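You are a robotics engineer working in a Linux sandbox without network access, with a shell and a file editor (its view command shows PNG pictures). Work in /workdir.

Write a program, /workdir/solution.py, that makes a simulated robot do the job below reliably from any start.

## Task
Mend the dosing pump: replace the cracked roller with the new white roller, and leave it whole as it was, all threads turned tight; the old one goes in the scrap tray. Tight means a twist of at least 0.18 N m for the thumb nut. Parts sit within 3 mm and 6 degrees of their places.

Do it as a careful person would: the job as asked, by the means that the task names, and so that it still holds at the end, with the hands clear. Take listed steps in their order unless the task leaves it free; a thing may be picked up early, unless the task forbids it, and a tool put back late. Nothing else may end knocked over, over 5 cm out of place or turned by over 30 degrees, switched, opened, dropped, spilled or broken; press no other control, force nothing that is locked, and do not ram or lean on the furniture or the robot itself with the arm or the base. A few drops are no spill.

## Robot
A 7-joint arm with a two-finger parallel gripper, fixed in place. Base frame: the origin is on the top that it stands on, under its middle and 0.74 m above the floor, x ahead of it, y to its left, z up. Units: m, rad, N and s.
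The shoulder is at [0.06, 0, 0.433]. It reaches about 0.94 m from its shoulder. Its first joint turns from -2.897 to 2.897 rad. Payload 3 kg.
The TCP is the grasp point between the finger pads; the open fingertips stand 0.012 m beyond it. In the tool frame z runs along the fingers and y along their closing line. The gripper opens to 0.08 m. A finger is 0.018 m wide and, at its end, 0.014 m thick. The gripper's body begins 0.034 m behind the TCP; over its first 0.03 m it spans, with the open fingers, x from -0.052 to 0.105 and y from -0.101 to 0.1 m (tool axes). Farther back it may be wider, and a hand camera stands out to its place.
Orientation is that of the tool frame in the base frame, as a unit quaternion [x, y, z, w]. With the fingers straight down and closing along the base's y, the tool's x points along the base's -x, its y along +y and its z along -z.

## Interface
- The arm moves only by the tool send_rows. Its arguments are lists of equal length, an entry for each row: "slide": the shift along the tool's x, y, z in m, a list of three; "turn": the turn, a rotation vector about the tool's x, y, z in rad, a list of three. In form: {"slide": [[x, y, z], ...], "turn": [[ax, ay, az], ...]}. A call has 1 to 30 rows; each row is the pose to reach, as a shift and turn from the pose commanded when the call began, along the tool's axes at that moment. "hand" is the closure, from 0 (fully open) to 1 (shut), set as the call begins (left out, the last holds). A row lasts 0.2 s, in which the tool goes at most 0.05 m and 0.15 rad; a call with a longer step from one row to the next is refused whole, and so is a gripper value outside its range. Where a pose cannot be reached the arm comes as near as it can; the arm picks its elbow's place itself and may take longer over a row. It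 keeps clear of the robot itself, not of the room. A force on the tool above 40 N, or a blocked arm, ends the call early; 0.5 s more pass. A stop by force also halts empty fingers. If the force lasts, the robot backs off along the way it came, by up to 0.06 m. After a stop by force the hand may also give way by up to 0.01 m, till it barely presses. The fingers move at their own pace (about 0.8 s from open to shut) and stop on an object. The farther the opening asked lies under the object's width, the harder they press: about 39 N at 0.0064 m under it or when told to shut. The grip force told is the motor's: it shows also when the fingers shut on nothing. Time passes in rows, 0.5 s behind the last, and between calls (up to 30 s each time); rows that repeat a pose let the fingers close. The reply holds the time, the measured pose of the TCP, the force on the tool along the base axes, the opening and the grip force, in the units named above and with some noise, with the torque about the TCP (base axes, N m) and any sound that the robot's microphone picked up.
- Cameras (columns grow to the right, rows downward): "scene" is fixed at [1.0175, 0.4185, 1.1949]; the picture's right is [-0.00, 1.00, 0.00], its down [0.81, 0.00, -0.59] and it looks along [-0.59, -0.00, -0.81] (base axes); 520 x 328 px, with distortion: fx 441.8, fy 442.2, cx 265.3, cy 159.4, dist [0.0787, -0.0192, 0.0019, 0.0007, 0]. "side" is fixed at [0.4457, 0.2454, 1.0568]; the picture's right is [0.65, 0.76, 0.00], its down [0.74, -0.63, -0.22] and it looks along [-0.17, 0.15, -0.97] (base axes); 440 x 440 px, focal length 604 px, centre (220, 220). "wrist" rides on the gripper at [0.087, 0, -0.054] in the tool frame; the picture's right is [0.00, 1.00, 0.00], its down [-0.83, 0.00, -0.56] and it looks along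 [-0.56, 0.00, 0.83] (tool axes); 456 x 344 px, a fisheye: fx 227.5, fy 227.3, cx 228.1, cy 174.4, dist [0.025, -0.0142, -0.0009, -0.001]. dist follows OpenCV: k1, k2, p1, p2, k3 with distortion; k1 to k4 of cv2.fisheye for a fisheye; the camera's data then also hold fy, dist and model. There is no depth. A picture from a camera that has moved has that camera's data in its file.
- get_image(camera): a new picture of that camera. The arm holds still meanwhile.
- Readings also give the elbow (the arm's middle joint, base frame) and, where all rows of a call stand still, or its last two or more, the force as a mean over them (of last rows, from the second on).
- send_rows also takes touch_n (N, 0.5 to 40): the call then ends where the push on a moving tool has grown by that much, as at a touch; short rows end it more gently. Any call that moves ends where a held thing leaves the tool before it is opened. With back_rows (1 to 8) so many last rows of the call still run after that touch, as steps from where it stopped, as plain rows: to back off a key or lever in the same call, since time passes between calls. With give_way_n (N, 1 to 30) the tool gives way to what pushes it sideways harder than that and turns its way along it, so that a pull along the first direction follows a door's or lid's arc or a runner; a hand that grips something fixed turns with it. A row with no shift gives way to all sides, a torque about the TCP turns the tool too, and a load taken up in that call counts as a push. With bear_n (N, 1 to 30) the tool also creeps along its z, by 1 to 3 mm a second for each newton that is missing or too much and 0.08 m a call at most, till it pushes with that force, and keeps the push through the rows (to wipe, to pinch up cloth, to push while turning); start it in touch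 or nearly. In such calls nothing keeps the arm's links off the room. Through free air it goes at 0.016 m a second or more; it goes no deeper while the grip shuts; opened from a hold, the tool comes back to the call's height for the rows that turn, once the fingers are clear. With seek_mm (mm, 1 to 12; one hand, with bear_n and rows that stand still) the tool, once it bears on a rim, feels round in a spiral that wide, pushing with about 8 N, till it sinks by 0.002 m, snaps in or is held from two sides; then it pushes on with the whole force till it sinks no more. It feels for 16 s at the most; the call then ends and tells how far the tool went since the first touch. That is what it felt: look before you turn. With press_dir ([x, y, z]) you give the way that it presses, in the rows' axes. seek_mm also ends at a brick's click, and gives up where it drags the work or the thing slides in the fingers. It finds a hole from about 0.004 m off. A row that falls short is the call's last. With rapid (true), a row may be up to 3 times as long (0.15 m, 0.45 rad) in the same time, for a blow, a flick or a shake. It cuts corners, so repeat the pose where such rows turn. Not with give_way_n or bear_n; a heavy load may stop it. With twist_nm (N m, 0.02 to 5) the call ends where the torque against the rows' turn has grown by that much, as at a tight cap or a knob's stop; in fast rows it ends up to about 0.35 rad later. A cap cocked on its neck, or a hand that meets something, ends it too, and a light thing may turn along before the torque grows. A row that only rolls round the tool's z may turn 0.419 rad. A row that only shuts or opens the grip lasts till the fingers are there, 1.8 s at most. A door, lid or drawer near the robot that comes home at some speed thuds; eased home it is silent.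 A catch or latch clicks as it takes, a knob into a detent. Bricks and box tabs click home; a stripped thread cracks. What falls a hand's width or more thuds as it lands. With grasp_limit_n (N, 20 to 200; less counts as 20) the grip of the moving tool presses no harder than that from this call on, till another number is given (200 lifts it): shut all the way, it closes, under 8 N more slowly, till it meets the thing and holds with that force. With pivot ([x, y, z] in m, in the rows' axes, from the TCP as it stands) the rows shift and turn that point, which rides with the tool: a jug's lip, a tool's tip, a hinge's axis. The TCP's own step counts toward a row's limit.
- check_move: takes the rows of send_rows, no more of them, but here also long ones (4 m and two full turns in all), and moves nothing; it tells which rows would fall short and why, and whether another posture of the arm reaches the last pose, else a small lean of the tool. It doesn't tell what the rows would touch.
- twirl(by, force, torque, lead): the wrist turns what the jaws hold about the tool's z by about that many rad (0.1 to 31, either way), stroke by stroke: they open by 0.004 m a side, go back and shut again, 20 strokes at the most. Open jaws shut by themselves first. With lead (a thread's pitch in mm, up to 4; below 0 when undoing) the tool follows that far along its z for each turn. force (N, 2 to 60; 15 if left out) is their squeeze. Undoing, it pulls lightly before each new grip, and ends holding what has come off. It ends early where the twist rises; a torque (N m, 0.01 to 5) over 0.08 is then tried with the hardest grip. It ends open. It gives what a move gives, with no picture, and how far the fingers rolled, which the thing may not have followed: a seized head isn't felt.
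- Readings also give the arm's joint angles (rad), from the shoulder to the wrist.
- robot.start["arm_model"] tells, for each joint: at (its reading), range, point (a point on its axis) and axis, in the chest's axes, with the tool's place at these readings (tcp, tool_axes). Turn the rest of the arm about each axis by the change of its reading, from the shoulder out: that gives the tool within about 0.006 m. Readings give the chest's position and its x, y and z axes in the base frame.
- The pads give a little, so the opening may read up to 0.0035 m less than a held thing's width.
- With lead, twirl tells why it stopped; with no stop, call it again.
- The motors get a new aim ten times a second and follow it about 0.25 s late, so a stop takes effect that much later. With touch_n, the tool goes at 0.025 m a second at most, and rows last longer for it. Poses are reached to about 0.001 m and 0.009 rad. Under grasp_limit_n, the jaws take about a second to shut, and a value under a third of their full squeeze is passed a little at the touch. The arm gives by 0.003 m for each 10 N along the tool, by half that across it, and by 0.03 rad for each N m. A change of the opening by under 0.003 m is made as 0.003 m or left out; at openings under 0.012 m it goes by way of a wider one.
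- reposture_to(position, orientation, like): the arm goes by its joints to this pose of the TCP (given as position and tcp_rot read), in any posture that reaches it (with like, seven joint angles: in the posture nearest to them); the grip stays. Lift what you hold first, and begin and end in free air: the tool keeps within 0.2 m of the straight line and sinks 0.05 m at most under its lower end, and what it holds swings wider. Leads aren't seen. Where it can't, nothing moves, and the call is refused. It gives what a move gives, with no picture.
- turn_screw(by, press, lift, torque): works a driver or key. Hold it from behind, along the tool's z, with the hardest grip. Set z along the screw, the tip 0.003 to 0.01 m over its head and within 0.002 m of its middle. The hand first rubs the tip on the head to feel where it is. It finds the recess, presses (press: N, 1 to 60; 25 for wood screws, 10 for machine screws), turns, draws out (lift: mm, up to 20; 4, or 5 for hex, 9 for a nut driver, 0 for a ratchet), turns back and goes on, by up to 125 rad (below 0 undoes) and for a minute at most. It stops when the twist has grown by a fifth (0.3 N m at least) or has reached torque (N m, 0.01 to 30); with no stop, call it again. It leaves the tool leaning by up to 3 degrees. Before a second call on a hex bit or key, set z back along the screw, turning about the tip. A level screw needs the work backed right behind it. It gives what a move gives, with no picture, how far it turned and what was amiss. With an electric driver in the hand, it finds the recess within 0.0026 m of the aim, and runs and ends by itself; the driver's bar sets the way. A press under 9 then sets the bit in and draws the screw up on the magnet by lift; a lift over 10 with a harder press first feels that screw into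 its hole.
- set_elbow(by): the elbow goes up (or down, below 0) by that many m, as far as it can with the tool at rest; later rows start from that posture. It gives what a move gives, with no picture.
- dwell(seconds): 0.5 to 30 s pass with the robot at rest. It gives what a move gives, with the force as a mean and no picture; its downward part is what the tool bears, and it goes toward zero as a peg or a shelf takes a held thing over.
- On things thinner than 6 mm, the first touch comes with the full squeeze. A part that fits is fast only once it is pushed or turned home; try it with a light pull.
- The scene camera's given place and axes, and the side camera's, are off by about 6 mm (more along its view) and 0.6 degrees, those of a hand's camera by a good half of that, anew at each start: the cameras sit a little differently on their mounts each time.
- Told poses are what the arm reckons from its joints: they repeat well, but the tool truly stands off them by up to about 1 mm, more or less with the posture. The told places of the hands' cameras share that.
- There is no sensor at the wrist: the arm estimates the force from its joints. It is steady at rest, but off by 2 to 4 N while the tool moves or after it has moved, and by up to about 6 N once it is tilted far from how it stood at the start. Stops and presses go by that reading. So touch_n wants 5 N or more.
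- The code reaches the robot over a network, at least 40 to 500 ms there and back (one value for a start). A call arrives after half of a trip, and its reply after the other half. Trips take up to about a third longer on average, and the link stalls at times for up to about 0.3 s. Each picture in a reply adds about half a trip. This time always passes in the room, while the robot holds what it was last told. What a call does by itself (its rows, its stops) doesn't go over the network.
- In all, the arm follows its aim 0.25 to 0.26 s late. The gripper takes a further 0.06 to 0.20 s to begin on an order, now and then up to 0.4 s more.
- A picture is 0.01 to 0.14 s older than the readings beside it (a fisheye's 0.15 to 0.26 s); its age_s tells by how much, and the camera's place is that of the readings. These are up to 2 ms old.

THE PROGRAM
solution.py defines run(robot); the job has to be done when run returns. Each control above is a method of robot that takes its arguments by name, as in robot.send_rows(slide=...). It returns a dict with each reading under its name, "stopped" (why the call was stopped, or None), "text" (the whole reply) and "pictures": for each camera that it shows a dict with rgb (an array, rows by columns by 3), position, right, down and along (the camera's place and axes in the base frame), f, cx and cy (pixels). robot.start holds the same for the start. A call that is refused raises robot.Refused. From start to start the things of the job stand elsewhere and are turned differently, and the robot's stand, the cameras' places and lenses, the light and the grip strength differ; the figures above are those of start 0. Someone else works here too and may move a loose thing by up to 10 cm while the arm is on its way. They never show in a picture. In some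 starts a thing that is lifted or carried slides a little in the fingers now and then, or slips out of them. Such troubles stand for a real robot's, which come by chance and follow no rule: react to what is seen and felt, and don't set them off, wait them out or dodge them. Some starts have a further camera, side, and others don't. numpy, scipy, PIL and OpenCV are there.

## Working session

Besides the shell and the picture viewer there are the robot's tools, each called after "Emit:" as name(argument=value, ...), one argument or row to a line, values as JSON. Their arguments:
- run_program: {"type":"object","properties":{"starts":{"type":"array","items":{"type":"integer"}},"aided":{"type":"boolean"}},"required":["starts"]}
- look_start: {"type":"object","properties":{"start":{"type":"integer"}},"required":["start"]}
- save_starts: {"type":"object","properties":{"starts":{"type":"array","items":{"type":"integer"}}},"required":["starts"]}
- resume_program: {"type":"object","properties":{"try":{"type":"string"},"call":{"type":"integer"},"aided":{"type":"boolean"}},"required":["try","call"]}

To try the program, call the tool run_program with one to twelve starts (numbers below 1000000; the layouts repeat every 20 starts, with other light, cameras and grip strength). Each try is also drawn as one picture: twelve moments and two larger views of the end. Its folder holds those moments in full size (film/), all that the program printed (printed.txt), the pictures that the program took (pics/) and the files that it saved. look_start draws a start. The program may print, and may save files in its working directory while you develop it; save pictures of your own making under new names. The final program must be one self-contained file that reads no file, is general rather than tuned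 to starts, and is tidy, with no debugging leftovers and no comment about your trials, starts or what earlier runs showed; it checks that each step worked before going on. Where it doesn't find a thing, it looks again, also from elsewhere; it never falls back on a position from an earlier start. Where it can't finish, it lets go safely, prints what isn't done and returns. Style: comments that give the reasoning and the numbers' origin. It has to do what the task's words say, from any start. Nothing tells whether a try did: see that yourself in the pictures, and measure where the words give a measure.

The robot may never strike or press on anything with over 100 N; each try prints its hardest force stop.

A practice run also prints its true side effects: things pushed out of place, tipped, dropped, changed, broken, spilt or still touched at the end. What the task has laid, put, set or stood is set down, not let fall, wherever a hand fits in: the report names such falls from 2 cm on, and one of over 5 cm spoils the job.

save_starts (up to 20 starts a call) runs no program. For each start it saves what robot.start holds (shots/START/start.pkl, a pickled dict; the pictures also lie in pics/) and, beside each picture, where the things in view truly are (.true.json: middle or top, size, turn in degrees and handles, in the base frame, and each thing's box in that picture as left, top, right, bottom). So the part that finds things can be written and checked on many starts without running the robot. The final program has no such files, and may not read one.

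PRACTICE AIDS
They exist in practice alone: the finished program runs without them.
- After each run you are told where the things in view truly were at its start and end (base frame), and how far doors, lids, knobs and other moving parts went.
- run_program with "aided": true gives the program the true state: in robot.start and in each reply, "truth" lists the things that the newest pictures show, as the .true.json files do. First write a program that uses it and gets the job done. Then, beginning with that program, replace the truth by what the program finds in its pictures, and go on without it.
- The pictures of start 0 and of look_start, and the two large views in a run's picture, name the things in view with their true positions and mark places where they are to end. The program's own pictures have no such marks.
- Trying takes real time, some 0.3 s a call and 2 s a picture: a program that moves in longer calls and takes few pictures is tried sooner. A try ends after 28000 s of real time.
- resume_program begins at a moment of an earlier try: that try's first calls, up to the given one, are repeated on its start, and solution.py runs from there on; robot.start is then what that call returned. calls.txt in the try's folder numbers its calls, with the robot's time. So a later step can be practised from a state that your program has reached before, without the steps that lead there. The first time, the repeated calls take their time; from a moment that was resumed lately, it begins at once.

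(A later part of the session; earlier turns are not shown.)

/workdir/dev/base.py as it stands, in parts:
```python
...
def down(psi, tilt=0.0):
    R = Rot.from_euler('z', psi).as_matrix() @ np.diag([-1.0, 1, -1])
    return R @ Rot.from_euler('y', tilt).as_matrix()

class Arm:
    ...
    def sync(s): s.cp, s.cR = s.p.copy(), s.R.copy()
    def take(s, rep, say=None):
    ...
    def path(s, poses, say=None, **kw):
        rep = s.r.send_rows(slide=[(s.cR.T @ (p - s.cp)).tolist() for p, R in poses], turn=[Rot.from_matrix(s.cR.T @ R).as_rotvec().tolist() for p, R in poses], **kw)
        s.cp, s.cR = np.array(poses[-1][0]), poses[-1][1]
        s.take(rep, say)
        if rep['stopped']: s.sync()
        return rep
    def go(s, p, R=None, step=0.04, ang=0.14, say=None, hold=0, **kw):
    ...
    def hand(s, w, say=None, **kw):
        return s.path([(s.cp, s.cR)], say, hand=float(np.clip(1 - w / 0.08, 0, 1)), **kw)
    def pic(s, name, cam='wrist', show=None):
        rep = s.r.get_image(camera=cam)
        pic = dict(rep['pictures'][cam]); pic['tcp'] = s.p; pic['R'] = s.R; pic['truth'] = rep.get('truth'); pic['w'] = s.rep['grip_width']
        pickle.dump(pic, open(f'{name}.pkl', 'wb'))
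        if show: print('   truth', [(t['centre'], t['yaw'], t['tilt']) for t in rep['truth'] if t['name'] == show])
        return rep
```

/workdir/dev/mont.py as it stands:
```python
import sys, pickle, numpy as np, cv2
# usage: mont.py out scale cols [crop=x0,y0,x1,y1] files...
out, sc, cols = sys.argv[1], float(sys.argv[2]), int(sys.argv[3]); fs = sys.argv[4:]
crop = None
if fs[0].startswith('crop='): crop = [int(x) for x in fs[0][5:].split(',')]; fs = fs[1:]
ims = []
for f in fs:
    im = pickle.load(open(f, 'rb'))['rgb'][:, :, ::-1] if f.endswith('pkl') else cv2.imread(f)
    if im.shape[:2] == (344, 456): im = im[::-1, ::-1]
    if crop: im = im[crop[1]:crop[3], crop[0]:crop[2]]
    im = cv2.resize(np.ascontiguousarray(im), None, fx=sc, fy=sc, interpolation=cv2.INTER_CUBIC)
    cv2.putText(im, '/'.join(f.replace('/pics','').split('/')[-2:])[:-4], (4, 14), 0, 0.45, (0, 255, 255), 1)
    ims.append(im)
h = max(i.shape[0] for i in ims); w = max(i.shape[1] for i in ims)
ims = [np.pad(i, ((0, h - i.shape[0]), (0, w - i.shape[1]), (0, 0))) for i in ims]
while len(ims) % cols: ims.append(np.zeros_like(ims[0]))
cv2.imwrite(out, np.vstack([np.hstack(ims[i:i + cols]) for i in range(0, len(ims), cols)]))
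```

Emit:
run_program(
  starts=[0],
  aided=true,
)

```text
start 0: the program ran to its end; ended at 290 s after 206 calls; force stops 0; side effects: none; picture: runs/004_start0/film.png
truly, at the start (base frame, m): white roller middle [0.156, 0.438, 0.073], turned 45.0 degrees; white roller middle [0.167, 0.398, 0.073], turned 45.0 degrees; white roller middle [0.24, 0.587, 0.013], turned 134.0 degrees; roller spider middle [0.169, 0.425, 0.095], turned 45.0 degrees; pump cover middle [0.173, 0.421, 0.098], turned 45.0 degrees; thumb nut middle [0.127, 0.374, 0.119], turned 45.0 degrees; thumb nut middle [0.22, 0.467, 0.119], turned 45.0 degrees; cracked roller middle [0.197, 0.427, 0.073], turned 45.0 degrees; scrap tray top [0.427, 0.557, 0.004], turned -102.0 degrees
truly, at the end (base frame, m): white roller middle [0.156, 0.438, 0.073], turned 45.0 degrees; white roller middle [0.167, 0.398, 0.073], turned 45.0 degrees; white roller middle [0.24, 0.587, 0.013], turned 134.0 degrees; roller spider middle [0.169, 0.425, 0.095], turned 45.0 degrees; pump cover middle [0.173, 0.421, 0.098], turned 45.0 degrees; thumb nut middle [0.266, 0.329, 0.008], turned 58.0 degrees; thumb nut middle [0.301, 0.364, 0.008], turned 58.0 degrees; cracked roller middle [0.197, 0.427, 0.073], turned 45.0 degrees; scrap tray top [0.427, 0.557, 0.004], turned -102.0 degrees; pump leaflet middle [-0.027, 0.507, 0.133], turned 43.0 degrees; scrap tray middle [0.427, 0.557, 0.011], turned -102.0 degrees
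58.0, 0)]
down: t=158.9 z=0.1263 e=[ 0.23 -0.26 -0.2 ] er=[ 0.  0. -0.] psi=135.0 F=[0.4, 0.2, -0.7] T=[-0.11, 0.11, -0.05] w=0.0399 g=0.1 
crack: t=162.3 z=0.1265 e=[ 0.13 -0.16  0.  ] er=[ 1. -2. -4.] psi=62.0 F=[0.0, 2.0, -1.5] T=[-0.02, 0.19, -0.23] w=0.0259 g=39.1 
crack: t=163.1 z=0.1265 e=[ 0.13 -0.16  0.  ] er=[ 1. -2. -2.] psi=63.9 F=[1.5, 2.1, -1.5] T=[0.04, 0.27, -0.37] w=0.0259 g=39.1 
crack: t=163.9 z=0.1265 e=[ 0.13 -0.16  0.  ] er=[ 1. -2. -6.] psi=65.3 F=[1.5, -0.6, -0.5] T=[-0.17, -0.07, -0.37] w=0.0259 g=39.4 
crack: t=164.7 z=0.1265 e=[ 0.13 -0.16  0.  ] er=[ 3. -1. -4.] psi=67.2 F=[0.6, 1.5, -1.4] T=[0.0, 0.27, -0.31] w=0.0259 g=39.0 
pull 7: t=215.2 z=0.1296 e=[-0.47 -0.46 -3.21] er=[-1. -2.  1.] psi=-150.5 F=[1.2, 0.4, -11.4] T=[0.06, 0.19, -0.12] w=0.0259 g=38.9 
pull 8: t=224.1 z=0.1302 e=[-0.57 -0.36 -3.02] er=[ 1.  2. -3.] psi=-150.7 F=[-0.1, 1.8, -12.0] T=[0.16, -0.01, -0.01] w=0.0259 g=38.7 
pull 9: t=232.9 z=0.1307 e=[-0.17 -0.16 -2.94] er=[ 2. -1. -3.] psi=-150.7 F=[0.5, 2.2, -11.1] T=[-0.17, 0.2, -0.21] w=0.0259 g=38.8 
pull 10: t=241.7 z=0.1311 e=[-0.27 -0.16 -2.95] er=[ 2. -1. -1.] psi=-150.6 F=[0.6, 1.0, -11.9] T=[0.19, 0.15, -0.17] w=0.0259 g=39.3 
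pull 11: t=250.5 z=0.1309 e=[-0.37 -0.16 -3.57] er=[ 2.  1. -1.] psi=-150.6 F=[-0.4, 1.2, -10.2] T=[0.13, -0.04, -0.03] w=0.0259 g=39.0 
pull 12: t=259.3 z=0.1317 e=[-0.37 -0.46 -3.18] er=[1. 2. 1.] psi=-150.5 F=[0.8, 2.5, -11.6] T=[0.0, 0.24, 0.04] w=0.0259 g=39.2 
pull 13: t=268.0 z=0.1317 e=[-0.17 -0.36 -3.59] er=[3. 3. 1.] psi=-150.5 F=[0.6, 1.5, -12.3] T=[-0.08, -0.02, -0.24] w=0.0259 g=38.5 
pull 14: t=276.7 z=0.1352 e=[ 0.13 -0.26 -0.51] er=[-1.  2.  1.] psi=-150.5 F=[0.6, -0.9, -1.9] T=[0.01, 0.13, -0.09] w=0.0259 g=38.9 
   truth [([0.127, 0.374, 0.128], 133.0, 0), ([0.301, 0.364, 0.008], 58.0, 0)]
lift: t=278.5 z=0.1599 e=[ 0.43 -0.16 -0.1 ] er=[-1.  2.  1.] psi=-150.5 F=[0.9, 0.4, -1.8] T=[-0.13, 0.15, -0.18] w=0.0259 g=38.6 
   truth [([0.127, 0.374, 0.153], 59.0, 0), ([0.301, 0.364, 0.008], 58.0, 0)]
set: t=285.5 z=0.015 e=[0.54 0.89 5.  ] er=[ 1. -3. -0.] psi=135.0 F=[0.7, 0.6, 0.3] T=[-0.08, 0.19, 0.08] w=0.0259 g=39.4 stopped in row 9: the force on the tool changed by as much as was asked; the commanded pose now lies on the row's line, as far along as the tool got
open: t=286.5 z=0.0147 e=[-0.1 -1.1 -0.3] er=[0. 0. 0.] psi=135.0 F=[0.9, 0.7, -0.2] T=[-0.2, 0.18, -0.01] w=0.0399 g=0.0 
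   truth [([0.266, 0.329, 0.008], 58.0, 0), ([0.301, 0.364, 0.008], 58.0, 0)]
```

```bash
cd /workdir; R=runs/004_start0; cut -c1-150 $R/printed.txt | head -48; python dev/mont.py v/m1.png 1.3 3 $R/{off0,lift0,set0,lift1,set1,c0}.pkl; tail -3 $R/calls.txt
```

```text
a: t=4.0 z=0.3298 e=[-0.5   0.23 -0.2 ] er=[-1. -2.  4.] psi=135.2 F=[1.9, -0.1, -1.4] T=[-0.05, 0.32, -0.25] w=0.0801 g=0.0 
b: t=5.6 z=0.1604 e=[-0.11  0.5   0.4 ] er=[-2.  1.  1.] psi=135.1 F=[0.6, -0.1, -0.3] T=[-0.09, 0.0, -0.01] w=0.0399 g=0.1 
dx 0.2: t=6.4 z=0.1596 e=[-0.21 -0.1  -0.4 ] er=[-1. -2.  1.] psi=135.1 F=[0.8, -0.6, -0.8] T=[-0.04, 0.11, 0.0] w=0.0399 g=0.2 
dx 0.2: t=7.2 z=0.1596 e=[-0.41 -0.1  -0.4 ] er=[-1. -2.  1.] psi=135.1 F=[0.8, -0.6, -0.8] T=[-0.04, 0.12, -0.01] w=0.0399 g=0.1 
dx 0.2: t=8.0 z=0.1596 e=[-0.61 -0.1  -0.4 ] er=[-1. -2.  1.] psi=135.1 F=[0.8, -0.6, -0.8] T=[-0.04, 0.11, -0.01] w=0.0399 g=0.0 
dx 0.2: t=8.8 z=0.1596 e=[-0.81 -0.1  -0.4 ] er=[-1. -2.  1.] psi=135.1 F=[0.8, -0.6, -0.8] T=[-0.04, 0.11, -0.01] w=0.0399 g=0.1 
dx -0.2: t=9.6 z=0.1596 e=[-0.71 -0.1  -0.4 ] er=[-1. -2.  1.] psi=135.1 F=[0.7, -0.7, -0.8] T=[-0.03, 0.11, -0.01] w=0.0399 g=0.0 
dx -0.2: t=10.4 z=0.1596 e=[-0.41 -0.1  -0.4 ] er=[-1. -2.  1.] psi=135.1 F=[0.9, -0.7, -0.9] T=[-0.03, 0.13, 0.0] w=0.0399 g=0.2 
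dx -0.2: t=11.2 z=0.1596 e=[-0.21 -0.1  -0.4 ] er=[-1. -2.  1.] psi=135.1 F=[0.7, -0.7, -0.9] T=[-0.03, 0.11, -0.01] w=0.0399 g=0.1 
dx -0.2: t=12.0 z=0.1596 e=[-0.01 -0.1  -0.4 ] er=[-1. -2.  1.] psi=135.1 F=[0.8, -0.7, -0.8] T=[-0.03, 0.12, 0.0] w=0.0399 g=0.0 
dx 0: t=12.8 z=0.1596 e=[-0.01 -0.1  -0.4 ] er=[-1. -2.  1.] psi=135.1 F=[0.7, -0.7, -0.8] T=[-0.03, 0.11, -0.01] w=0.0399 g=0.1 
dx 0: t=13.6 z=0.1596 e=[-0.11 -0.1  -0.4 ] er=[-1. -2.  1.] psi=135.1 F=[0.8, -0.7, -0.8] T=[-0.03, 0.12, 0.0] w=0.0399 g=0.1 
dx 1: t=14.4 z=0.1595 e=[ 0.19  0.1  -0.5 ] er=[-1. -2.  1.] psi=135.1 F=[0.8, -0.3, -1.0] T=[-0.09, 0.18, 0.0] w=0.0399 g=0.1 
dx -1: t=15.2 z=0.1595 e=[ 0.19  0.   -0.5 ] er=[-1. -2.  1.] psi=135.1 F=[1.0, -0.4, -0.7] T=[-0.02, 0.28, -0.01] w=0.0399 g=0.1 
dx 3: t=16.0 z=0.1597 e=[-0.81  0.3  -0.3 ] er=[-1. -2.  1.] psi=135.1 F=[0.8, -0.1, -0.2] T=[0.01, -0.03, -0.02] w=0.0399 g=0.1 
dx -3: t=16.8 z=0.1603 e=[-0.01  0.1   0.3 ] er=[-1. -2.  1.] psi=135.1 F=[1.5, -0.6, -0.3] T=[-0.01, 0.24, -0.18] w=0.0399 g=0.1 
dz -1: t=17.6 z=0.1594 e=[0.09 0.1  0.4 ] er=[-1. -2.  1.] psi=135.1 F=[2.2, -0.6, -0.3] T=[0.02, 0.39, -0.13] w=0.0399 g=0.0 
dz -1: t=18.4 z=0.1585 e=[-0.01  0.1   0.5 ] er=[-1. -2.  1.] psi=135.1 F=[2.1, -0.5, -0.5] T=[-0.02, 0.24, -0.08] w=0.0399 g=0.1 
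dz -5: t=19.6 z=0.1532 e=[0.29 0.   0.2 ] er=[-1. -2.  1.] psi=135.1 F=[2.3, -0.8, 0.5] T=[0.18, 0.31, 0.01] w=0.0399 g=0.0 
dz 5: t=20.9 z=0.158 e=[0.29 0.2  0.  ] er=[-1. -2.  1.] psi=135.1 F=[2.0, -0.3, -0.4] T=[-0.27, 0.17, 0.01] w=0.0399 g=0.0 
dz -10: t=22.6 z=0.148 e=[-0.21  0.2   0.  ] er=[-1. -2.  1.] psi=135.1 F=[0.0, -0.1, 0.1] T=[-0.02, 0.02, 0.0] w=0.0399 g=0.0 
dz 10: t=24.5 z=0.1575 e=[-0.61 -0.2  -0.5 ] er=[-1. -2.  1.] psi=135.1 F=[-0.9, 0.0, -1.4] T=[-0.08, 0.09, -0.04] w=0.0399 g=0.1 
down: t=27.2 z=0.1262 e=[-0.41 -0.3  -0.3 ] er=[-1. -2.  1.] psi=135.1 F=[0.8, 0.5, -1.2] T=[-0.06, 0.07, -0.09] w=0.0399 g=0.0 
shut: t=29.8 z=0.126 e=[-0.21 -0.4  -0.5 ] er=[-2. -1. -5.] psi=60.3 F=[2.1, 0.6, -0.3] T=[-0.09, 0.24, 0.28] w=0.0259 g=38.6 
crack: t=30.6 z=0.126 e=[-0.21 -0.5  -0.5 ] er=[ 0.  0. -7.] psi=61.8 F=[1.7, 0.7, -0.3] T=[-0.18, -0.09, -0.25] w=0.0259 g=38.7 
crack: t=31.4 z=0.1259 e=[-0.11 -0.5  -0.6 ] er=[ 0.  0. -3.] psi=63.8 F=[1.4, 1.1, -0.4] T=[-0.05, -0.13, -0.03] w=0.0259 g=38.8 
crack: t=32.2 z=0.126 e=[-0.11 -0.5  -0.5 ] er=[ 0.  0. -7.] psi=65.3 F=[1.3, 1.5, -0.8] T=[0.01, 0.31, -0.18] w=0.0259 g=39.1 
crack: t=33.0 z=0.1259 e=[-0.11 -0.5  -0.6 ] er=[0. 0. 0.] psi=67.4 F=[1.7, 0.7, 0.0] T=[-0.14, -0.22, -0.19] w=0.0259 g=38.3 
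turn: t=35.5 z=0.1264 e=[-0.01 -0.2  -0.51] er=[ 1. -2.  1.] psi=-150.5 F=[1.5, -3.2, -0.2] T=[0.2, 0.07, 0.07] w=0.0259 g=39.0 
shut: t=39.5 z=0.127 e=[ 0.09 -0.2   0.09] er=[ 2. -3. -2.] psi=60.4 F=[1.5, -0.1, -0.9] T=[-0.03, 0.14, -0.11] w=0.0259 g=38.9 
turn: t=41.9 z=0.1275 e=[ 0.09 -0.2   0.17] er=[3. 3. 1.] psi=-150.5 F=[1.6, -1.3, -0.6] T=[0.09, 0.2, -0.01] w=0.0259 g=39.0 
shut: t=45.9 z=0.1277 e=[-0.11 -0.5   0.37] er=[ 0.  0. -5.] psi=60.3 F=[1.8, 0.6, -0.5] T=[0.02, 0.12, -0.21] w=0.0259 g=38.6 
turn: t=48.3 z=0.1282 e=[-0.11 -0.4   0.46] er=[ 1. -4.  5.] psi=-150.2 F=[2.5, -0.5, -0.4] T=[-0.1, 0.23, -0.02] w=0.0259 g=39.1 
pull 7: t=82.0 z=0.1296 e=[-0.01 -0.3  -3.21] er=[ 4. -1. -1.] psi=-150.6 F=[1.2, 2.7, -9.9] T=[0.21, -0.03, -0.03] w=0.0259 g=39.1 
pull 8: t=90.6 z=0.1301 e=[ 0.09 -0.3  -3.12] er=[ 3.  5. -1.] psi=-150.6 F=[2.5, 2.0, -10.0] T=[0.27, 0.18, 0.01] w=0.0259 g=39.1 
pull 9: t=99.2 z=0.1305 e=[-0.11 -0.2  -3.14] er=[ 5.  3. -5.] psi=-150.8 F=[1.7, 1.1, -8.1] T=[0.16, 0.18, -0.04] w=0.0259 g=39.0 
pull 10: t=108.2 z=0.1314 e=[-0.11 -0.1  -2.65] er=[-1. -2.  1.] psi=-150.5 F=[1.4, 0.7, -6.4] T=[0.2, 0.08, -0.05] w=0.0259 g=39.2 
pull 11: t=117.0 z=0.1316 e=[-0.11 -0.4  -2.87] er=[ 3.  3. -3.] psi=-150.7 F=[1.3, 1.1, -9.5] T=[0.24, 0.21, -0.12] w=0.0259 g=39.3 
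pull 12: t=126.0 z=0.1321 e=[-0.41 -0.3  -2.78] er=[ 5.  5. -3.] psi=-150.7 F=[2.3, 1.3, -7.9] T=[0.16, 0.43, 0.11] w=0.0259 g=39.2 
pull 13: t=134.6 z=0.1324 e=[-0.01  0.   -2.89] er=[ 2.  7. -5.] psi=-150.8 F=[1.6, 2.6, -9.3] T=[0.03, 0.24, -0.04] w=0.0259 g=39.5 
pull 14: t=143.2 z=0.1356 e=[-0.31  0.2  -0.11] er=[-3.  3. -3.] psi=-150.7 F=[1.7, -0.1, -1.0] T=[-0.04, 0.28, -0.1] w=0.0259 g=39.4 
   truth [([0.127, 0.374, 0.119], 45.0, 0), ([0.22, 0.468, 0.128], 132.0, 0)]
lift: t=145.0 z=0.1599 e=[-0.11 -0.5  -0.1 ] er=[-3.  3. -3.] psi=-150.7 F=[1.2, -0.1, -0.3] T=[-0.09, 0.13, -0.1] w=0.0259 g=38.9 
   truth [([0.127, 0.374, 0.119], 45.0, 0), ([0.22, 0.467, 0.153], 59.0, 0)]
set: t=151.9 z=0.0155 e=[-0.12 -0.26  5.5 ] er=[ 0.  0. -0.] psi=135.0 F=[1.1, 0.4, -0.5] T=[0.15, 0.16, 0.0] w=0.0259 g=39.1 stopped in row 9: the fo
open: t=153.0 z=0.0154 e=[ 0.  -0.1 -0.1] er=[0. 0. 0.] psi=135.0 F=[1.3, 0.5, -1.0] T=[0.15, 0.16, 0.0] w=0.0399 g=0.0 
   truth [([0.127, 0.374, 0.119], 45.0, 0), ([0.301, 0.364, 0.008], 58.0, 0)]
down: t=158.9 z=0.1263 e=[ 0.23 -0.26 -0.2 ] er=[ 0.  0. -0.] psi=135.0 F=[0.4, 0.2, -0.7] T=[-0.11, 0.11, -0.05] w=0.0399 g=0.1 
204 288.9 s send_rows
205 290.2 s send_rows
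206 290.4 s get_image
```

View /workdir/v/m1.png

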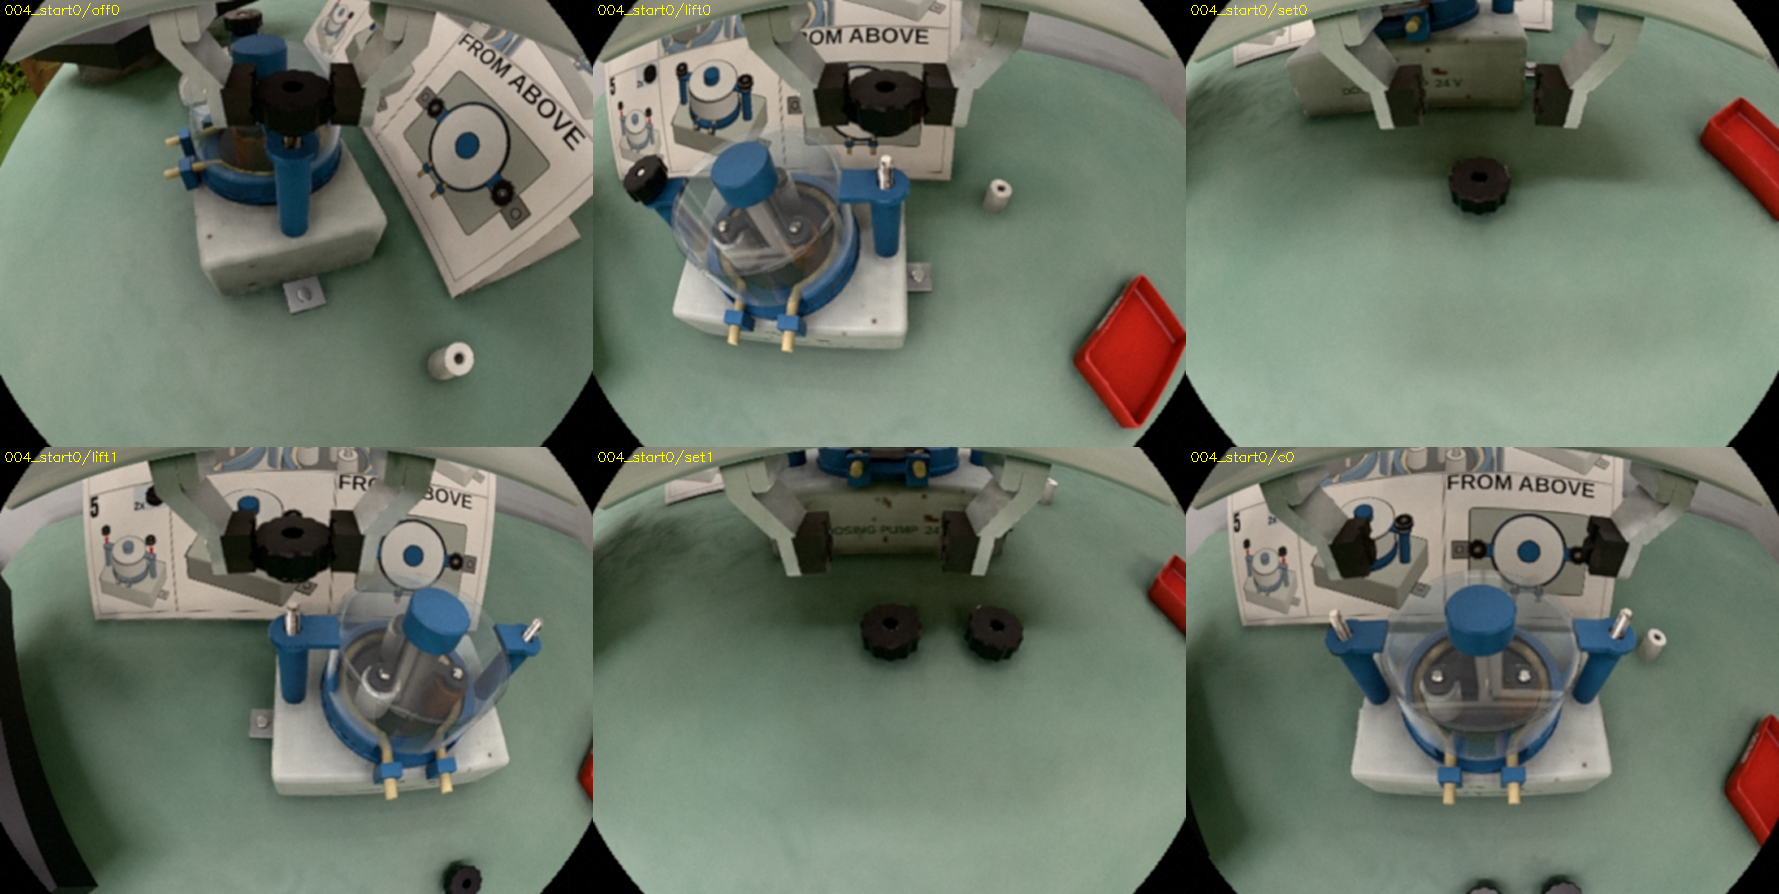

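```bash
cd /workdir; cat dev/base.py > solution.py; cat >> solution.py <<'EOF'

def run(robot):
    a = Arm.__new__(Arm); a.r = robot; a.take(robot.dwell(seconds=0.5)); a.sync()
    C = np.array([0.17324, 0.42073, 0]); yaw = np.radians(45)
    u = np.array([np.cos(yaw), np.sin(yaw), 0]); v = np.array([-u[1], u[0], 0]); z = Z
    psi = yaw + np.pi / 2; D = down(psi)
    def cam(pos, R): return pos - R @ np.array([0.087, 0, -0.054])
    a.go(C + 0.066 * u + 0.16 * z, D); a.go(C + 0.066 * u + 0.06 * v + 0.14 * z, D); a.pic('ear')
    a.go(C + 0.16 * z, D, hand=0.45)
    a.go(C + 0.1275 * z, D, touch_n=6, say='down'); a.hand(0, say='shut'); a.pic('c1')
    a.go(C + 0.15 * z, step=0.004, touch_n=15, say='up'); a.pic('c2', show='pump cover')
    a.go(C + 0.21 * z, step=0.01, say='up'); a.pic('c3', show='pump cover')
    P = C - 0.22 * v + 0.03 * u
    a.go(P + 0.21 * z); a.go(P + 0.07 * z); a.pic('c4'); a.go(P + 0.05 * z, step=0.002, touch_n=5, say='set')
    a.hand(0.08); a.go(P + 0.12 * z); a.pic('c5', show='pump cover'); a.go(P + 0.18 * z)
    a.go(C + 0.18 * z); a.pic('s0')
    a.go(C + 0.12 * z); a.pic('s1')
    a.go(C + 0.125 * z + 0.06 * v); a.pic('s2')
    R = down(psi, 0.55)
    a.go(cam(C + 0.22 * z, R), R, say='top'); a.pic('s3')
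    a.go(C + 0.16 * z, D)
    R = down(psi, -0.6)
    a.go(C + 0.125 * z - 0.01 * v, R); a.pic('s4')
    a.go(C + 0.14 * z, D, hand=0.55)
    a.go(C + 0.105 * z, D, touch_n=6, say='down'); a.pic('s5'); a.hand(0, say='shut'); a.pic('s6')
    a.go(C + 0.13 * z, step=0.003, touch_n=25, say='up'); a.pic('s7', show='roller spider')
    a.go(C + 0.17 * z)
    P = C - 0.13 * v - 0.07 * u
    a.go(P + 0.17 * z); a.pic('s8'); a.go(P + 0.03 * z); a.go(P + 0.012 * z, step=0.002, touch_n=5, say='set')
    a.hand(0.04); a.go(P + 0.05 * z); a.hand(0.08); a.pic('s9', show='roller spider')
    a.go(P + 0.05 * z + 0.05 * v); a.pic('s10'); a.go(P + 0.18 * z)
    a.go(C + 0.18 * z); a.pic('r0')
    a.go(C + 0.12 * z); a.pic('r1')
    a.go(C + 0.125 * z + 0.06 * v); a.pic('r2')
    R = down(psi, 0.55)
    a.go(cam(C + 0.22 * z, R), R, say='top'); a.pic('r3')
    a.go(C + 0.16 * z, D)
    R = down(psi, -0.6)
    a.go(C + 0.125 * z - 0.01 * v, R); a.pic('r4')
    a.go(C + 0.16 * z, D)
EOF
```

```text
(no output)
```

Emit:
resume_program(
  try="004_start0",
  call=206,
  aided=true,
)

```text
start 0: the program ran to its end; ended at 349 s after 62 calls; force stops 0; side effects: none; picture: runs/005_start0/film.png
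truly, at the start (base frame, m): white roller middle [0.156, 0.438, 0.073], turned 45.0 degrees; white roller middle [0.167, 0.398, 0.073], turned 45.0 degrees; white roller middle [0.24, 0.587, 0.013], turned 134.0 degrees; roller spider middle [0.169, 0.425, 0.095], turned 45.0 degrees; pump cover middle [0.173, 0.421, 0.098], turned 45.0 degrees; thumb nut middle [0.127, 0.374, 0.119], turned 45.0 degrees; thumb nut middle [0.22, 0.467, 0.119], turned 45.0 degrees; cracked roller middle [0.197, 0.427, 0.073], turned 45.0 degrees; scrap tray top [0.427, 0.557, 0.004], turned -102.0 degrees
truly, at the end (base frame, m): white roller middle [0.156, 0.438, 0.073], turned 45.0 degrees; white roller middle [0.167, 0.398, 0.073], turned 45.0 degrees; white roller middle [0.24, 0.587, 0.013], turned 134.0 degrees; roller spider middle [0.211, 0.279, 0.009], turned 45.0 degrees; pump cover middle [0.35, 0.288, 0.029], turned 45.0 degrees; thumb nut middle [0.266, 0.329, 0.008], turned 58.0 degrees; thumb nut middle [0.301, 0.364, 0.008], turned 58.0 degrees; cracked roller middle [0.197, 0.427, 0.073], turned 45.0 degrees; scrap tray top [0.427, 0.557, 0.004], turned -102.0 degrees; pump leaflet middle [-0.027, 0.507, 0.133], turned 43.0 degrees; scrap tray middle [0.427, 0.557, 0.011], turned -102.0 degrees
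down: t=296.9 z=0.1278 e=[ 0.16 -0.83  0.3 ] er=[-4.  2.  1.] psi=135.1 F=[2.1, -0.1, 0.0] T=[0.04, 0.15, -0.09] w=0.0437 g=0.0 
shut: t=297.9 z=0.1275 e=[ 0.16 -0.83  0.  ] er=[-4.  2. -0.] psi=135.0 F=[1.9, -0.3, -0.5] T=[0.01, 0.04, -0.1] w=0.029 g=39.0 
up: t=299.9 z=0.15 e=[-0.14 -0.63  0.  ] er=[-4.  2. -0.] psi=135.0 F=[1.0, 0.5, -2.1] T=[-0.12, 0.13, -0.12] w=0.029 g=39.2 
   truth [([0.173, 0.421, 0.12], 45.0, 0)]
up: t=301.8 z=0.21 e=[ 0.26 -0.23  0.  ] er=[-4.  2.  1.] psi=135.1 F=[0.2, 0.2, -2.1] T=[-0.01, -0.24, 0.02] w=0.029 g=39.2 
   truth [([0.173, 0.421, 0.181], 45.0, 0)]
set: t=307.8 z=0.0587 e=[0.58 0.62 8.7 ] er=[-2.  1.  1.] psi=135.1 F=[1.2, 0.5, -1.1] T=[-0.07, 0.16, 0.06] w=0.029 g=39.0 stopped in row 8: the force on the tool changed by as much as was asked; the commanded pose now lies on the row's line, as far along as the tool got
   truth [([0.35, 0.288, 0.029], 45.0, 0)]
top: t=317.0 z=0.1288 e=[-0.35 -1.02  0.31] er=[-6.  3.  1.] psi=135.3 F=[0.8, 0.9, 0.7] T=[-0.12, -0.06, 0.24] w=0.0801 g=0.1 
down: t=324.1 z=0.1056 e=[-0.84 -0.43  0.6 ] er=[-4.  2. -0.] psi=135.0 F=[1.5, -0.7, -0.1] T=[0.16, 0.15, -0.06] w=0.036 g=0.1 
shut: t=325.4 z=0.1057 e=[-0.74 -0.53  0.7 ] er=[-2.  1. -0.] psi=135.0 F=[1.8, -0.1, -0.1] T=[0.11, 0.26, -0.13] w=0.021 g=39.0 
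up: t=328.0 z=0.1302 e=[-0.04 -1.13  0.2 ] er=[-4.  2. -0.] psi=135.0 F=[0.4, 0.1, -0.1] T=[-0.11, 0.16, -0.03] w=0.021 g=38.9 
   truth [([0.169, 0.424, 0.119], 45.0, 0)]
set: t=333.1 z=0.0668 e=[ 0.03 -1.11 54.8 ] er=[-4.  2. -0.] psi=135.0 F=[-0.1, -1.6, -0.5] T=[0.06, -0.07, -0.18] w=0.021 g=38.8 out of reach, approached as far as the arm can: row 2 (row 2: the arm would meet the robot's body; short by 0.004 m and 0.0 rad)
   truth [([0.211, 0.279, 0.009], 45.0, 0)]
top: t=344.1 z=0.1831 e=[-0.05 -0.92 54.61] er=[1. 4. 3.] psi=135.2 F=[0.8, 0.9, 0.2] T=[-0.18, 0.03, -0.03] w=0.0801 g=0.1
```

```bash
cd /workdir; R=runs/005_start0; python dev/mont.py v/m1.png 1.3 3 $R/{ear,c1,c3,c4,c5,s0}.pkl; python dev/mont.py v/m2.png 2.4 3 crop=108,30,348,270 $R/{s1,s2,s3,s4,s6,s7,r1,r2,r4}.pkl; grep -n get_image $R/calls.txt | tr '\n' ';'
```

```text
103:103 143.3 s get_image;106:106 146.7 s get_image;112:112 154.1 s get_image;194:194 276.8 s get_image;197:197 280.2 s get_image;203:203 287.6 s get_image;206:206 290.4 s get_image;210:210 293.7 s get_image;214:214 298.0 s get_image;216:216 300.0 s get_image;218:218 301.9 s get_image;221:221 305.4 s get_image;225:225 310.1 s get_image;228:228 313.2 s get_image;230:230 314.4 s get_image;232:232 315.5 s get_image;234:234 317.1 s get_image;237:237 320.3 s get_image;240:240 324.2 s get_image;242:242 325.5 s get_image;244:244 328.1 s get_image;247:247 330.6 s get_image;253:253 336.2 s get_image;255:255 337.4 s get_image;258:258 340.4 s get_image;260:260 341.5 s get_image;262:262 342.7 s get_image;264:264 344.2 s get_image;267:267 347.4 s get_image;
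```

View /workdir/v/m1.png

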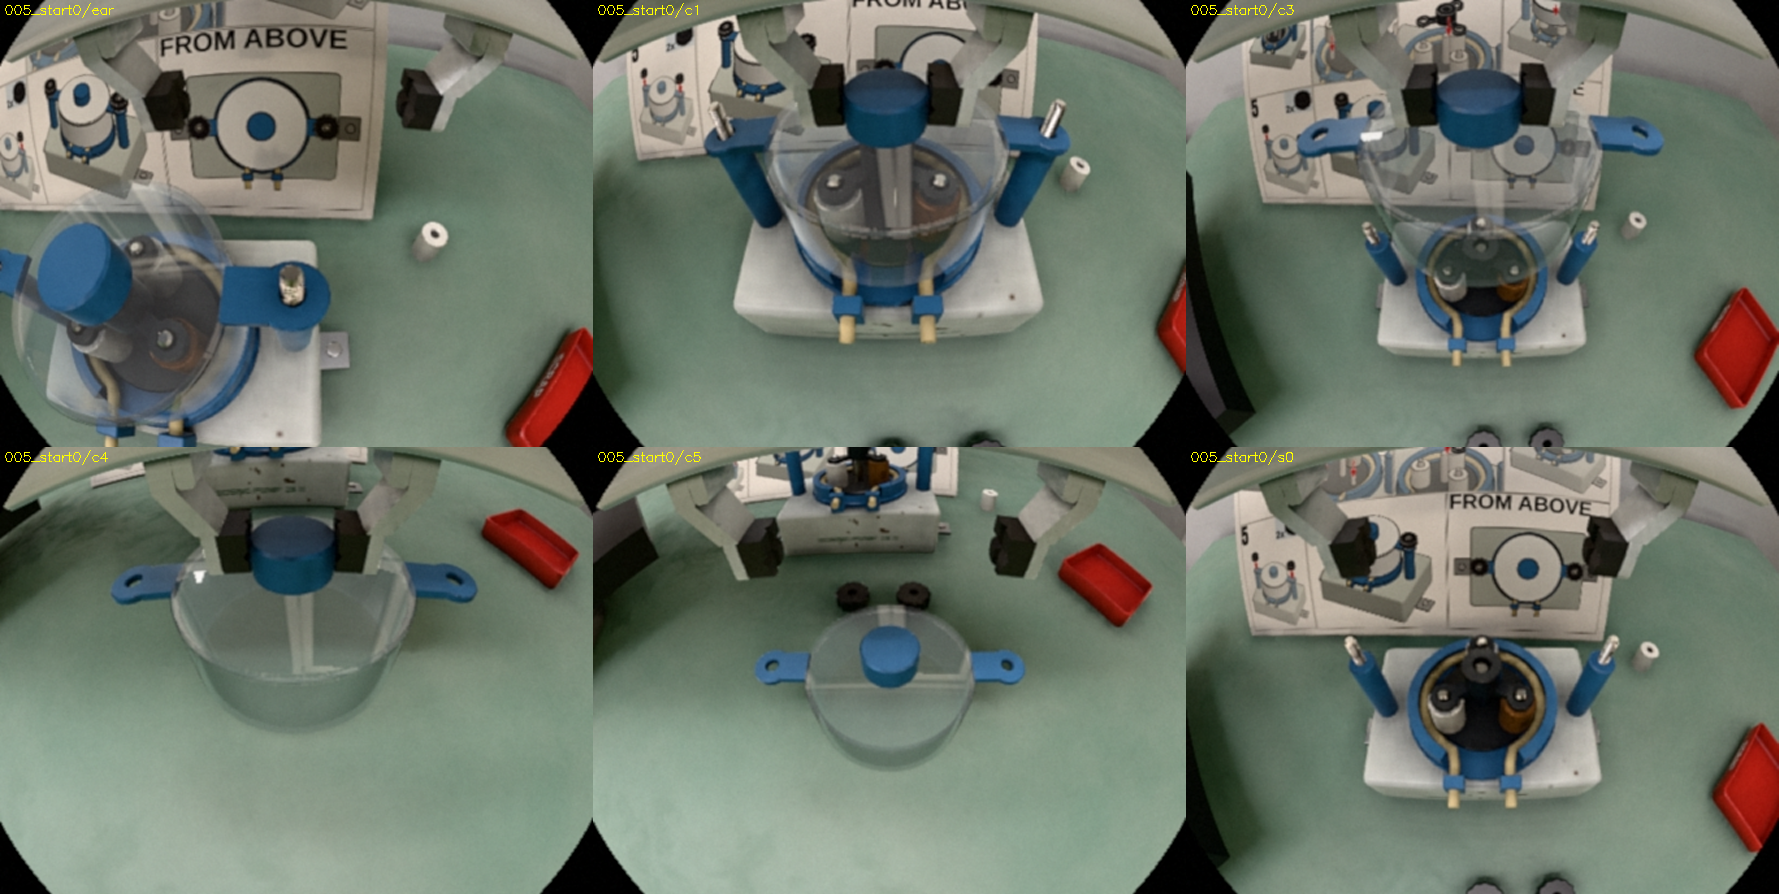

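View /workdir/v/m2.png

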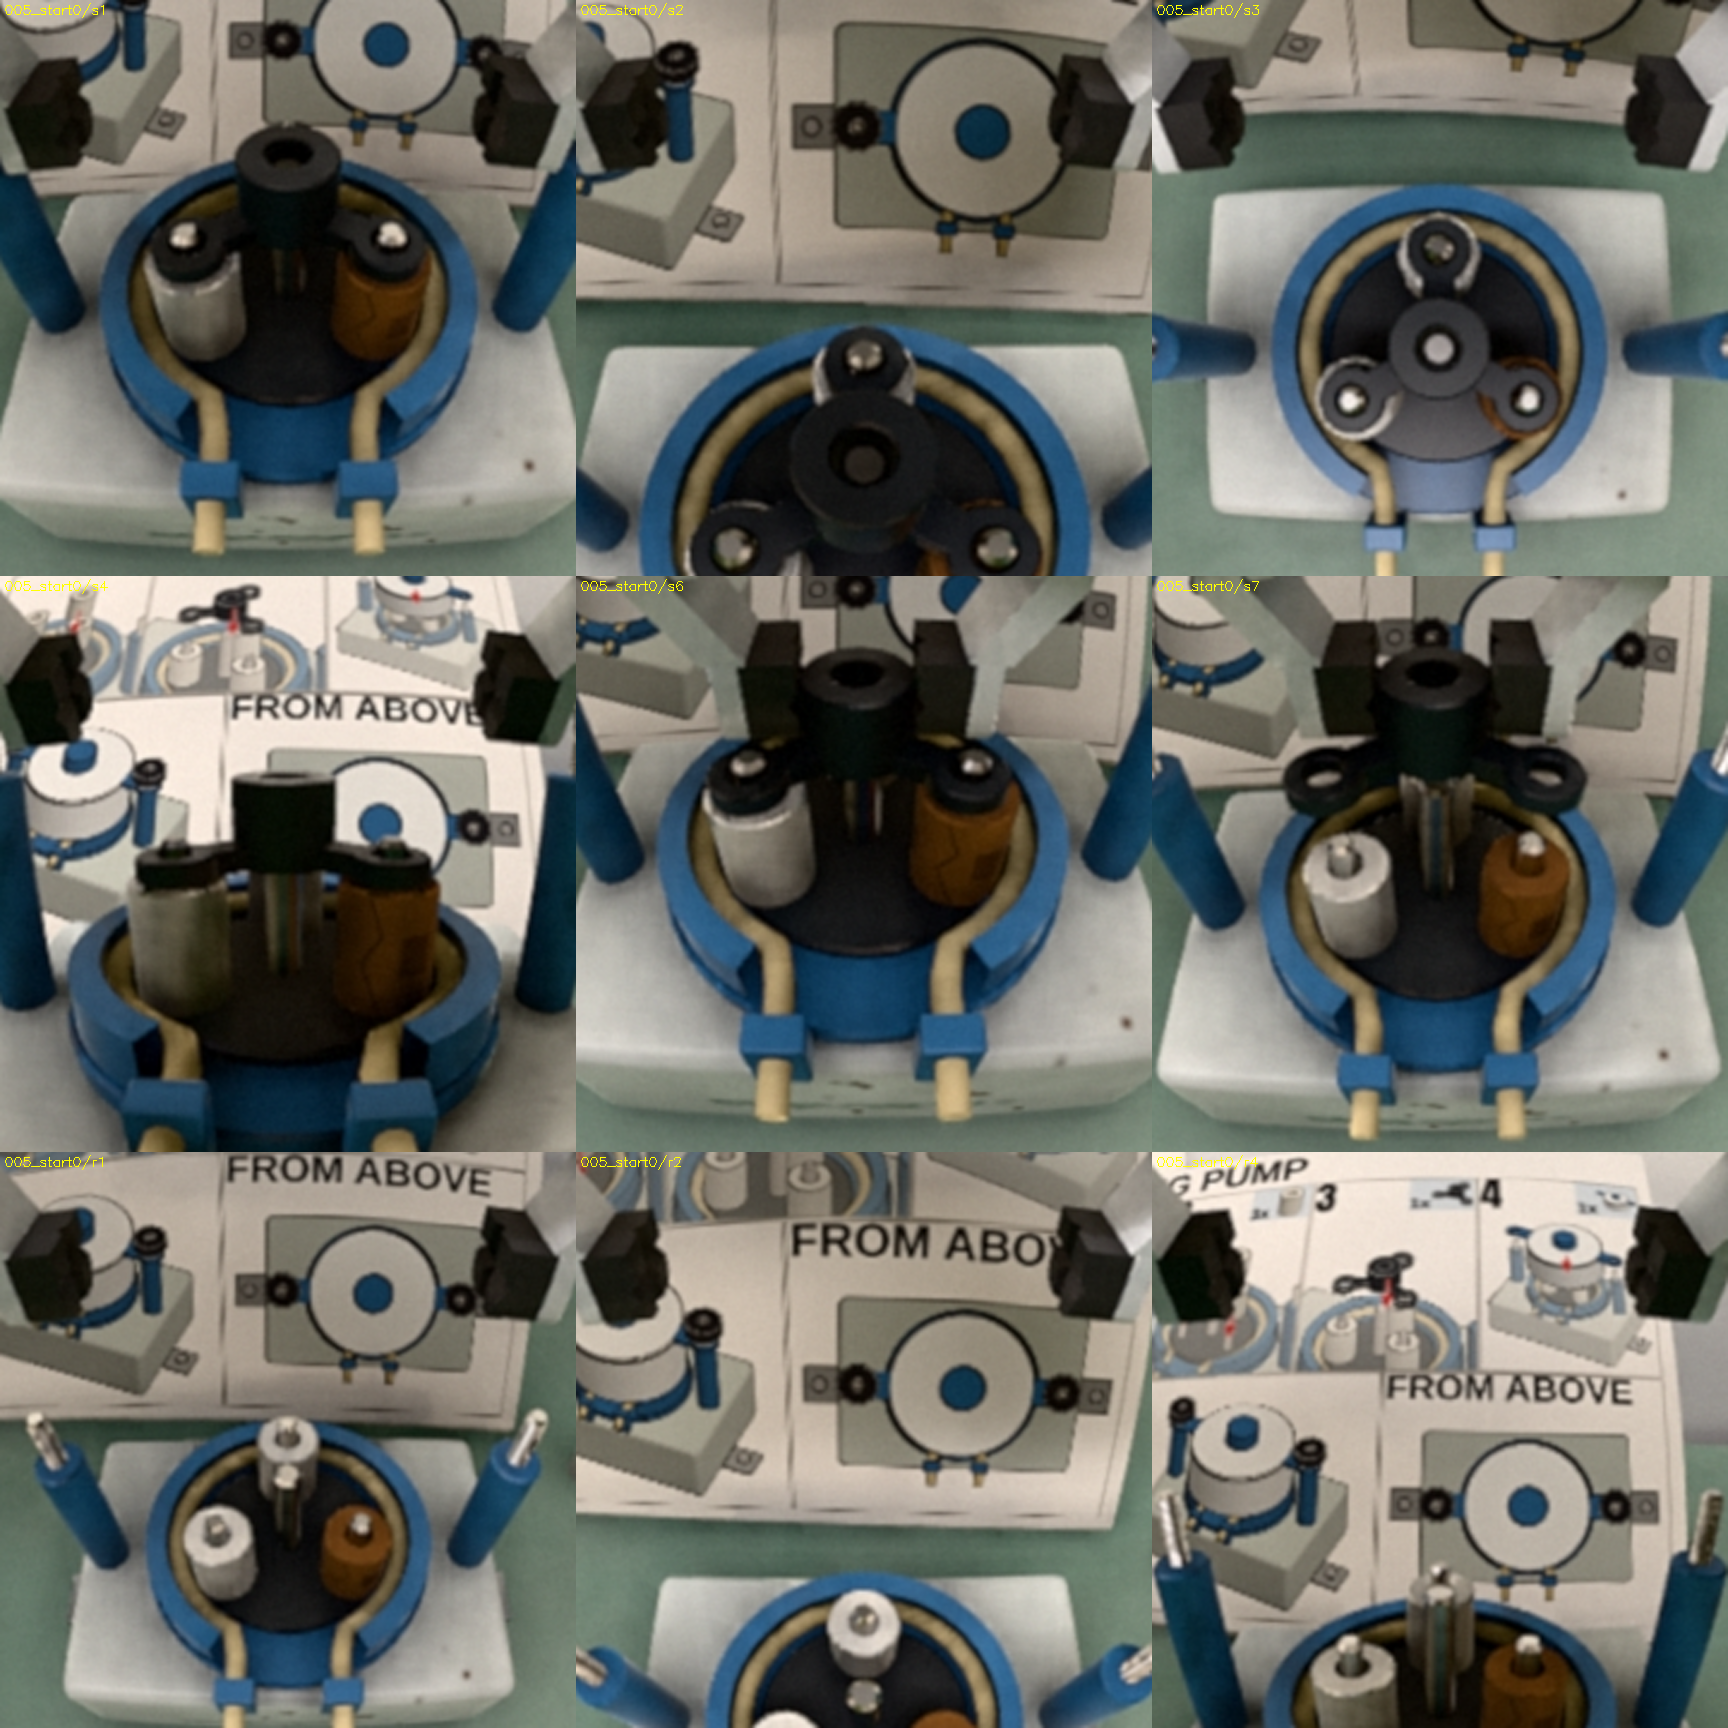

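```bash
cd /workdir; sed -i "s/        if rep\['stopped'\]: s.sync()/        if rep['stopped'] or 'out of reach' in rep['text']: s.sync()/" dev/base.py; cat dev/base.py > solution.py; cat >> solution.py <<'EOF'

def run(robot):
    a = Arm.__new__(Arm); a.r = robot; a.take(robot.dwell(seconds=0.5)); a.sync()
    C = np.array([0.17324, 0.42073, 0]); yaw = np.radians(45)
    u = np.array([np.cos(yaw), np.sin(yaw), 0]); v = np.array([-u[1], u[0], 0]); z = Z
    psi = yaw + np.pi / 2; D = down(psi)
    P = C - 0.13 * v - 0.07 * u
    r = robot.check_move(slide=[(a.cR.T @ (P + h * z - a.cp)).tolist() for h in (0.15, 0.08, 0.02)], turn=[[0, 0, 0]] * 3)
    print({k: x for k, x in r.items() if k != 'truth'})
    r = robot.check_move(slide=[(a.cR.T @ (C + h * z - a.cp)).tolist() for h in (0.15, 0.08, 0.02)], turn=[[0, 0, 0]] * 3)
    print({k: x for k, x in r.items() if k != 'truth'})
    K = C + 0.024 * (np.cos(np.pi / 6) * u - 0.5 * v); E = down(psi + np.radians(70))
    a.go(K + 0.16 * z, E, hand=0.62); a.pic('k0')
    a.go(K + 0.086 * z, E, touch_n=6, say='down'); a.pic('k1'); a.hand(0, say='shut')
    a.go(K + 0.13 * z, step=0.004, touch_n=25, say='up'); a.pic('k2', show='cracked roller')
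    a.go(K + 0.18 * z)
    T = np.array([0.427, 0.557, 0])
    a.go(T + 0.18 * z, D); a.go(T + 0.05 * z); a.pic('k3'); a.go(T + 0.02 * z, step=0.002, touch_n=5, say='set'); a.hand(0.035); a.go(T + 0.1 * z); a.pic('k4', show='cracked roller')
    a.go(T + 0.18 * z); a.go(K + 0.18 * z); a.hand(0.08); a.go(K + 0.125 * z); a.pic('p0')
    a.go(K + 0.125 * z, down(psi, -0.6)); a.pic('p1'); a.go(K + 0.18 * z, D)
    W = np.array([0.24, 0.587, 0]); 
    a.go(W + 0.18 * z, hand=0.55); a.go(W + 0.07 * z); a.pic('w0'); a.go(W + 0.026 * z, touch_n=6, say='down'); a.pic('w1'); a.hand(0, say='shut'); a.pic('w2')
    a.go(W + 0.18 * z); a.go(K + 0.18 * z, E); a.go(K + 0.127 * z, say='over'); a.pic('w3', show='white roller')
    a.go(K + 0.083 * z, step=0.002, touch_n=6, say='in'); a.pic('w4', show='white roller'); a.hand(0.03); a.go(K + 0.18 * z); a.go(C + 0.18 * z, D); a.pic('w5', show='white roller')
    P = C - 0.22 * v + 0.03 * u
    a.go(P + 0.18 * z, hand=0.45); a.go(P + 0.0585 * z, say='down'); a.hand(0, say='shut'); a.go(P + 0.21 * z); a.go(C + 0.21 * z)
    a.go(C + 0.152 * z, touch_n=6, say='over'); a.pic('c6', show='pump cover'); a.go(C + 0.124 * z, step=0.002, touch_n=6, say='in'); a.hand(0.045); a.go(C + 0.18 * z); a.pic('c7', show='pump cover')
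    for k, sg in enumerate((1, -1)):
        P = C - 0.13 * v + (0.05 if k == 0 else 0.0) * u; N = C + sg * 0.066 * u
        a.go(P + 0.18 * z, D, hand=0.55); a.go(P + 0.0155 * z, say='down'); a.hand(0, say='shut'); a.go(P + 0.18 * z); a.go(N + 0.18 * z, down(psi + 1.3))
        a.go(N + 0.146 * z, say='over'); a.go(N + 0.125 * z, step=0.001, touch_n=6, say='on'); a.pic(f'on{k}', show='thumb nut')
        h = a.p[2]
        for i in range(14):
            h -= 2.6 / 6.283 * 0.001
            a.go(N + h * z, down(psi - 1.3), ang=0.3, say='turn' if i in (0, 1, 12, 13) else None)
            if i == 1:
                a.go(N + (h + 0.003) * z, step=0.001, say=f'pull {i}'); a.go(N + h * z)
            a.hand(0.036); a.go(N + h * z, down(psi + 1.3), ang=0.4); a.hand(0)
        a.pic(f'nearly{k}', show='thumb nut')
        if k == 0:
            for i in range(1, 27): a.go(N + h * z, down(psi + 1.3 - 0.1 * i), say='tight')
            a.pic(f'tight{k}', show='thumb nut')
        else:
            for i in range(3):
                a.take(robot.twirl(by=1.5, force=20, torque=0.3, lead=1.0), 'twirl'); a.sync()
            a.pic(f'tight{k}', show='thumb nut')
        a.hand(0.04); a.go(N + 0.18 * z)
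EOF
```

```text
(no output)
```

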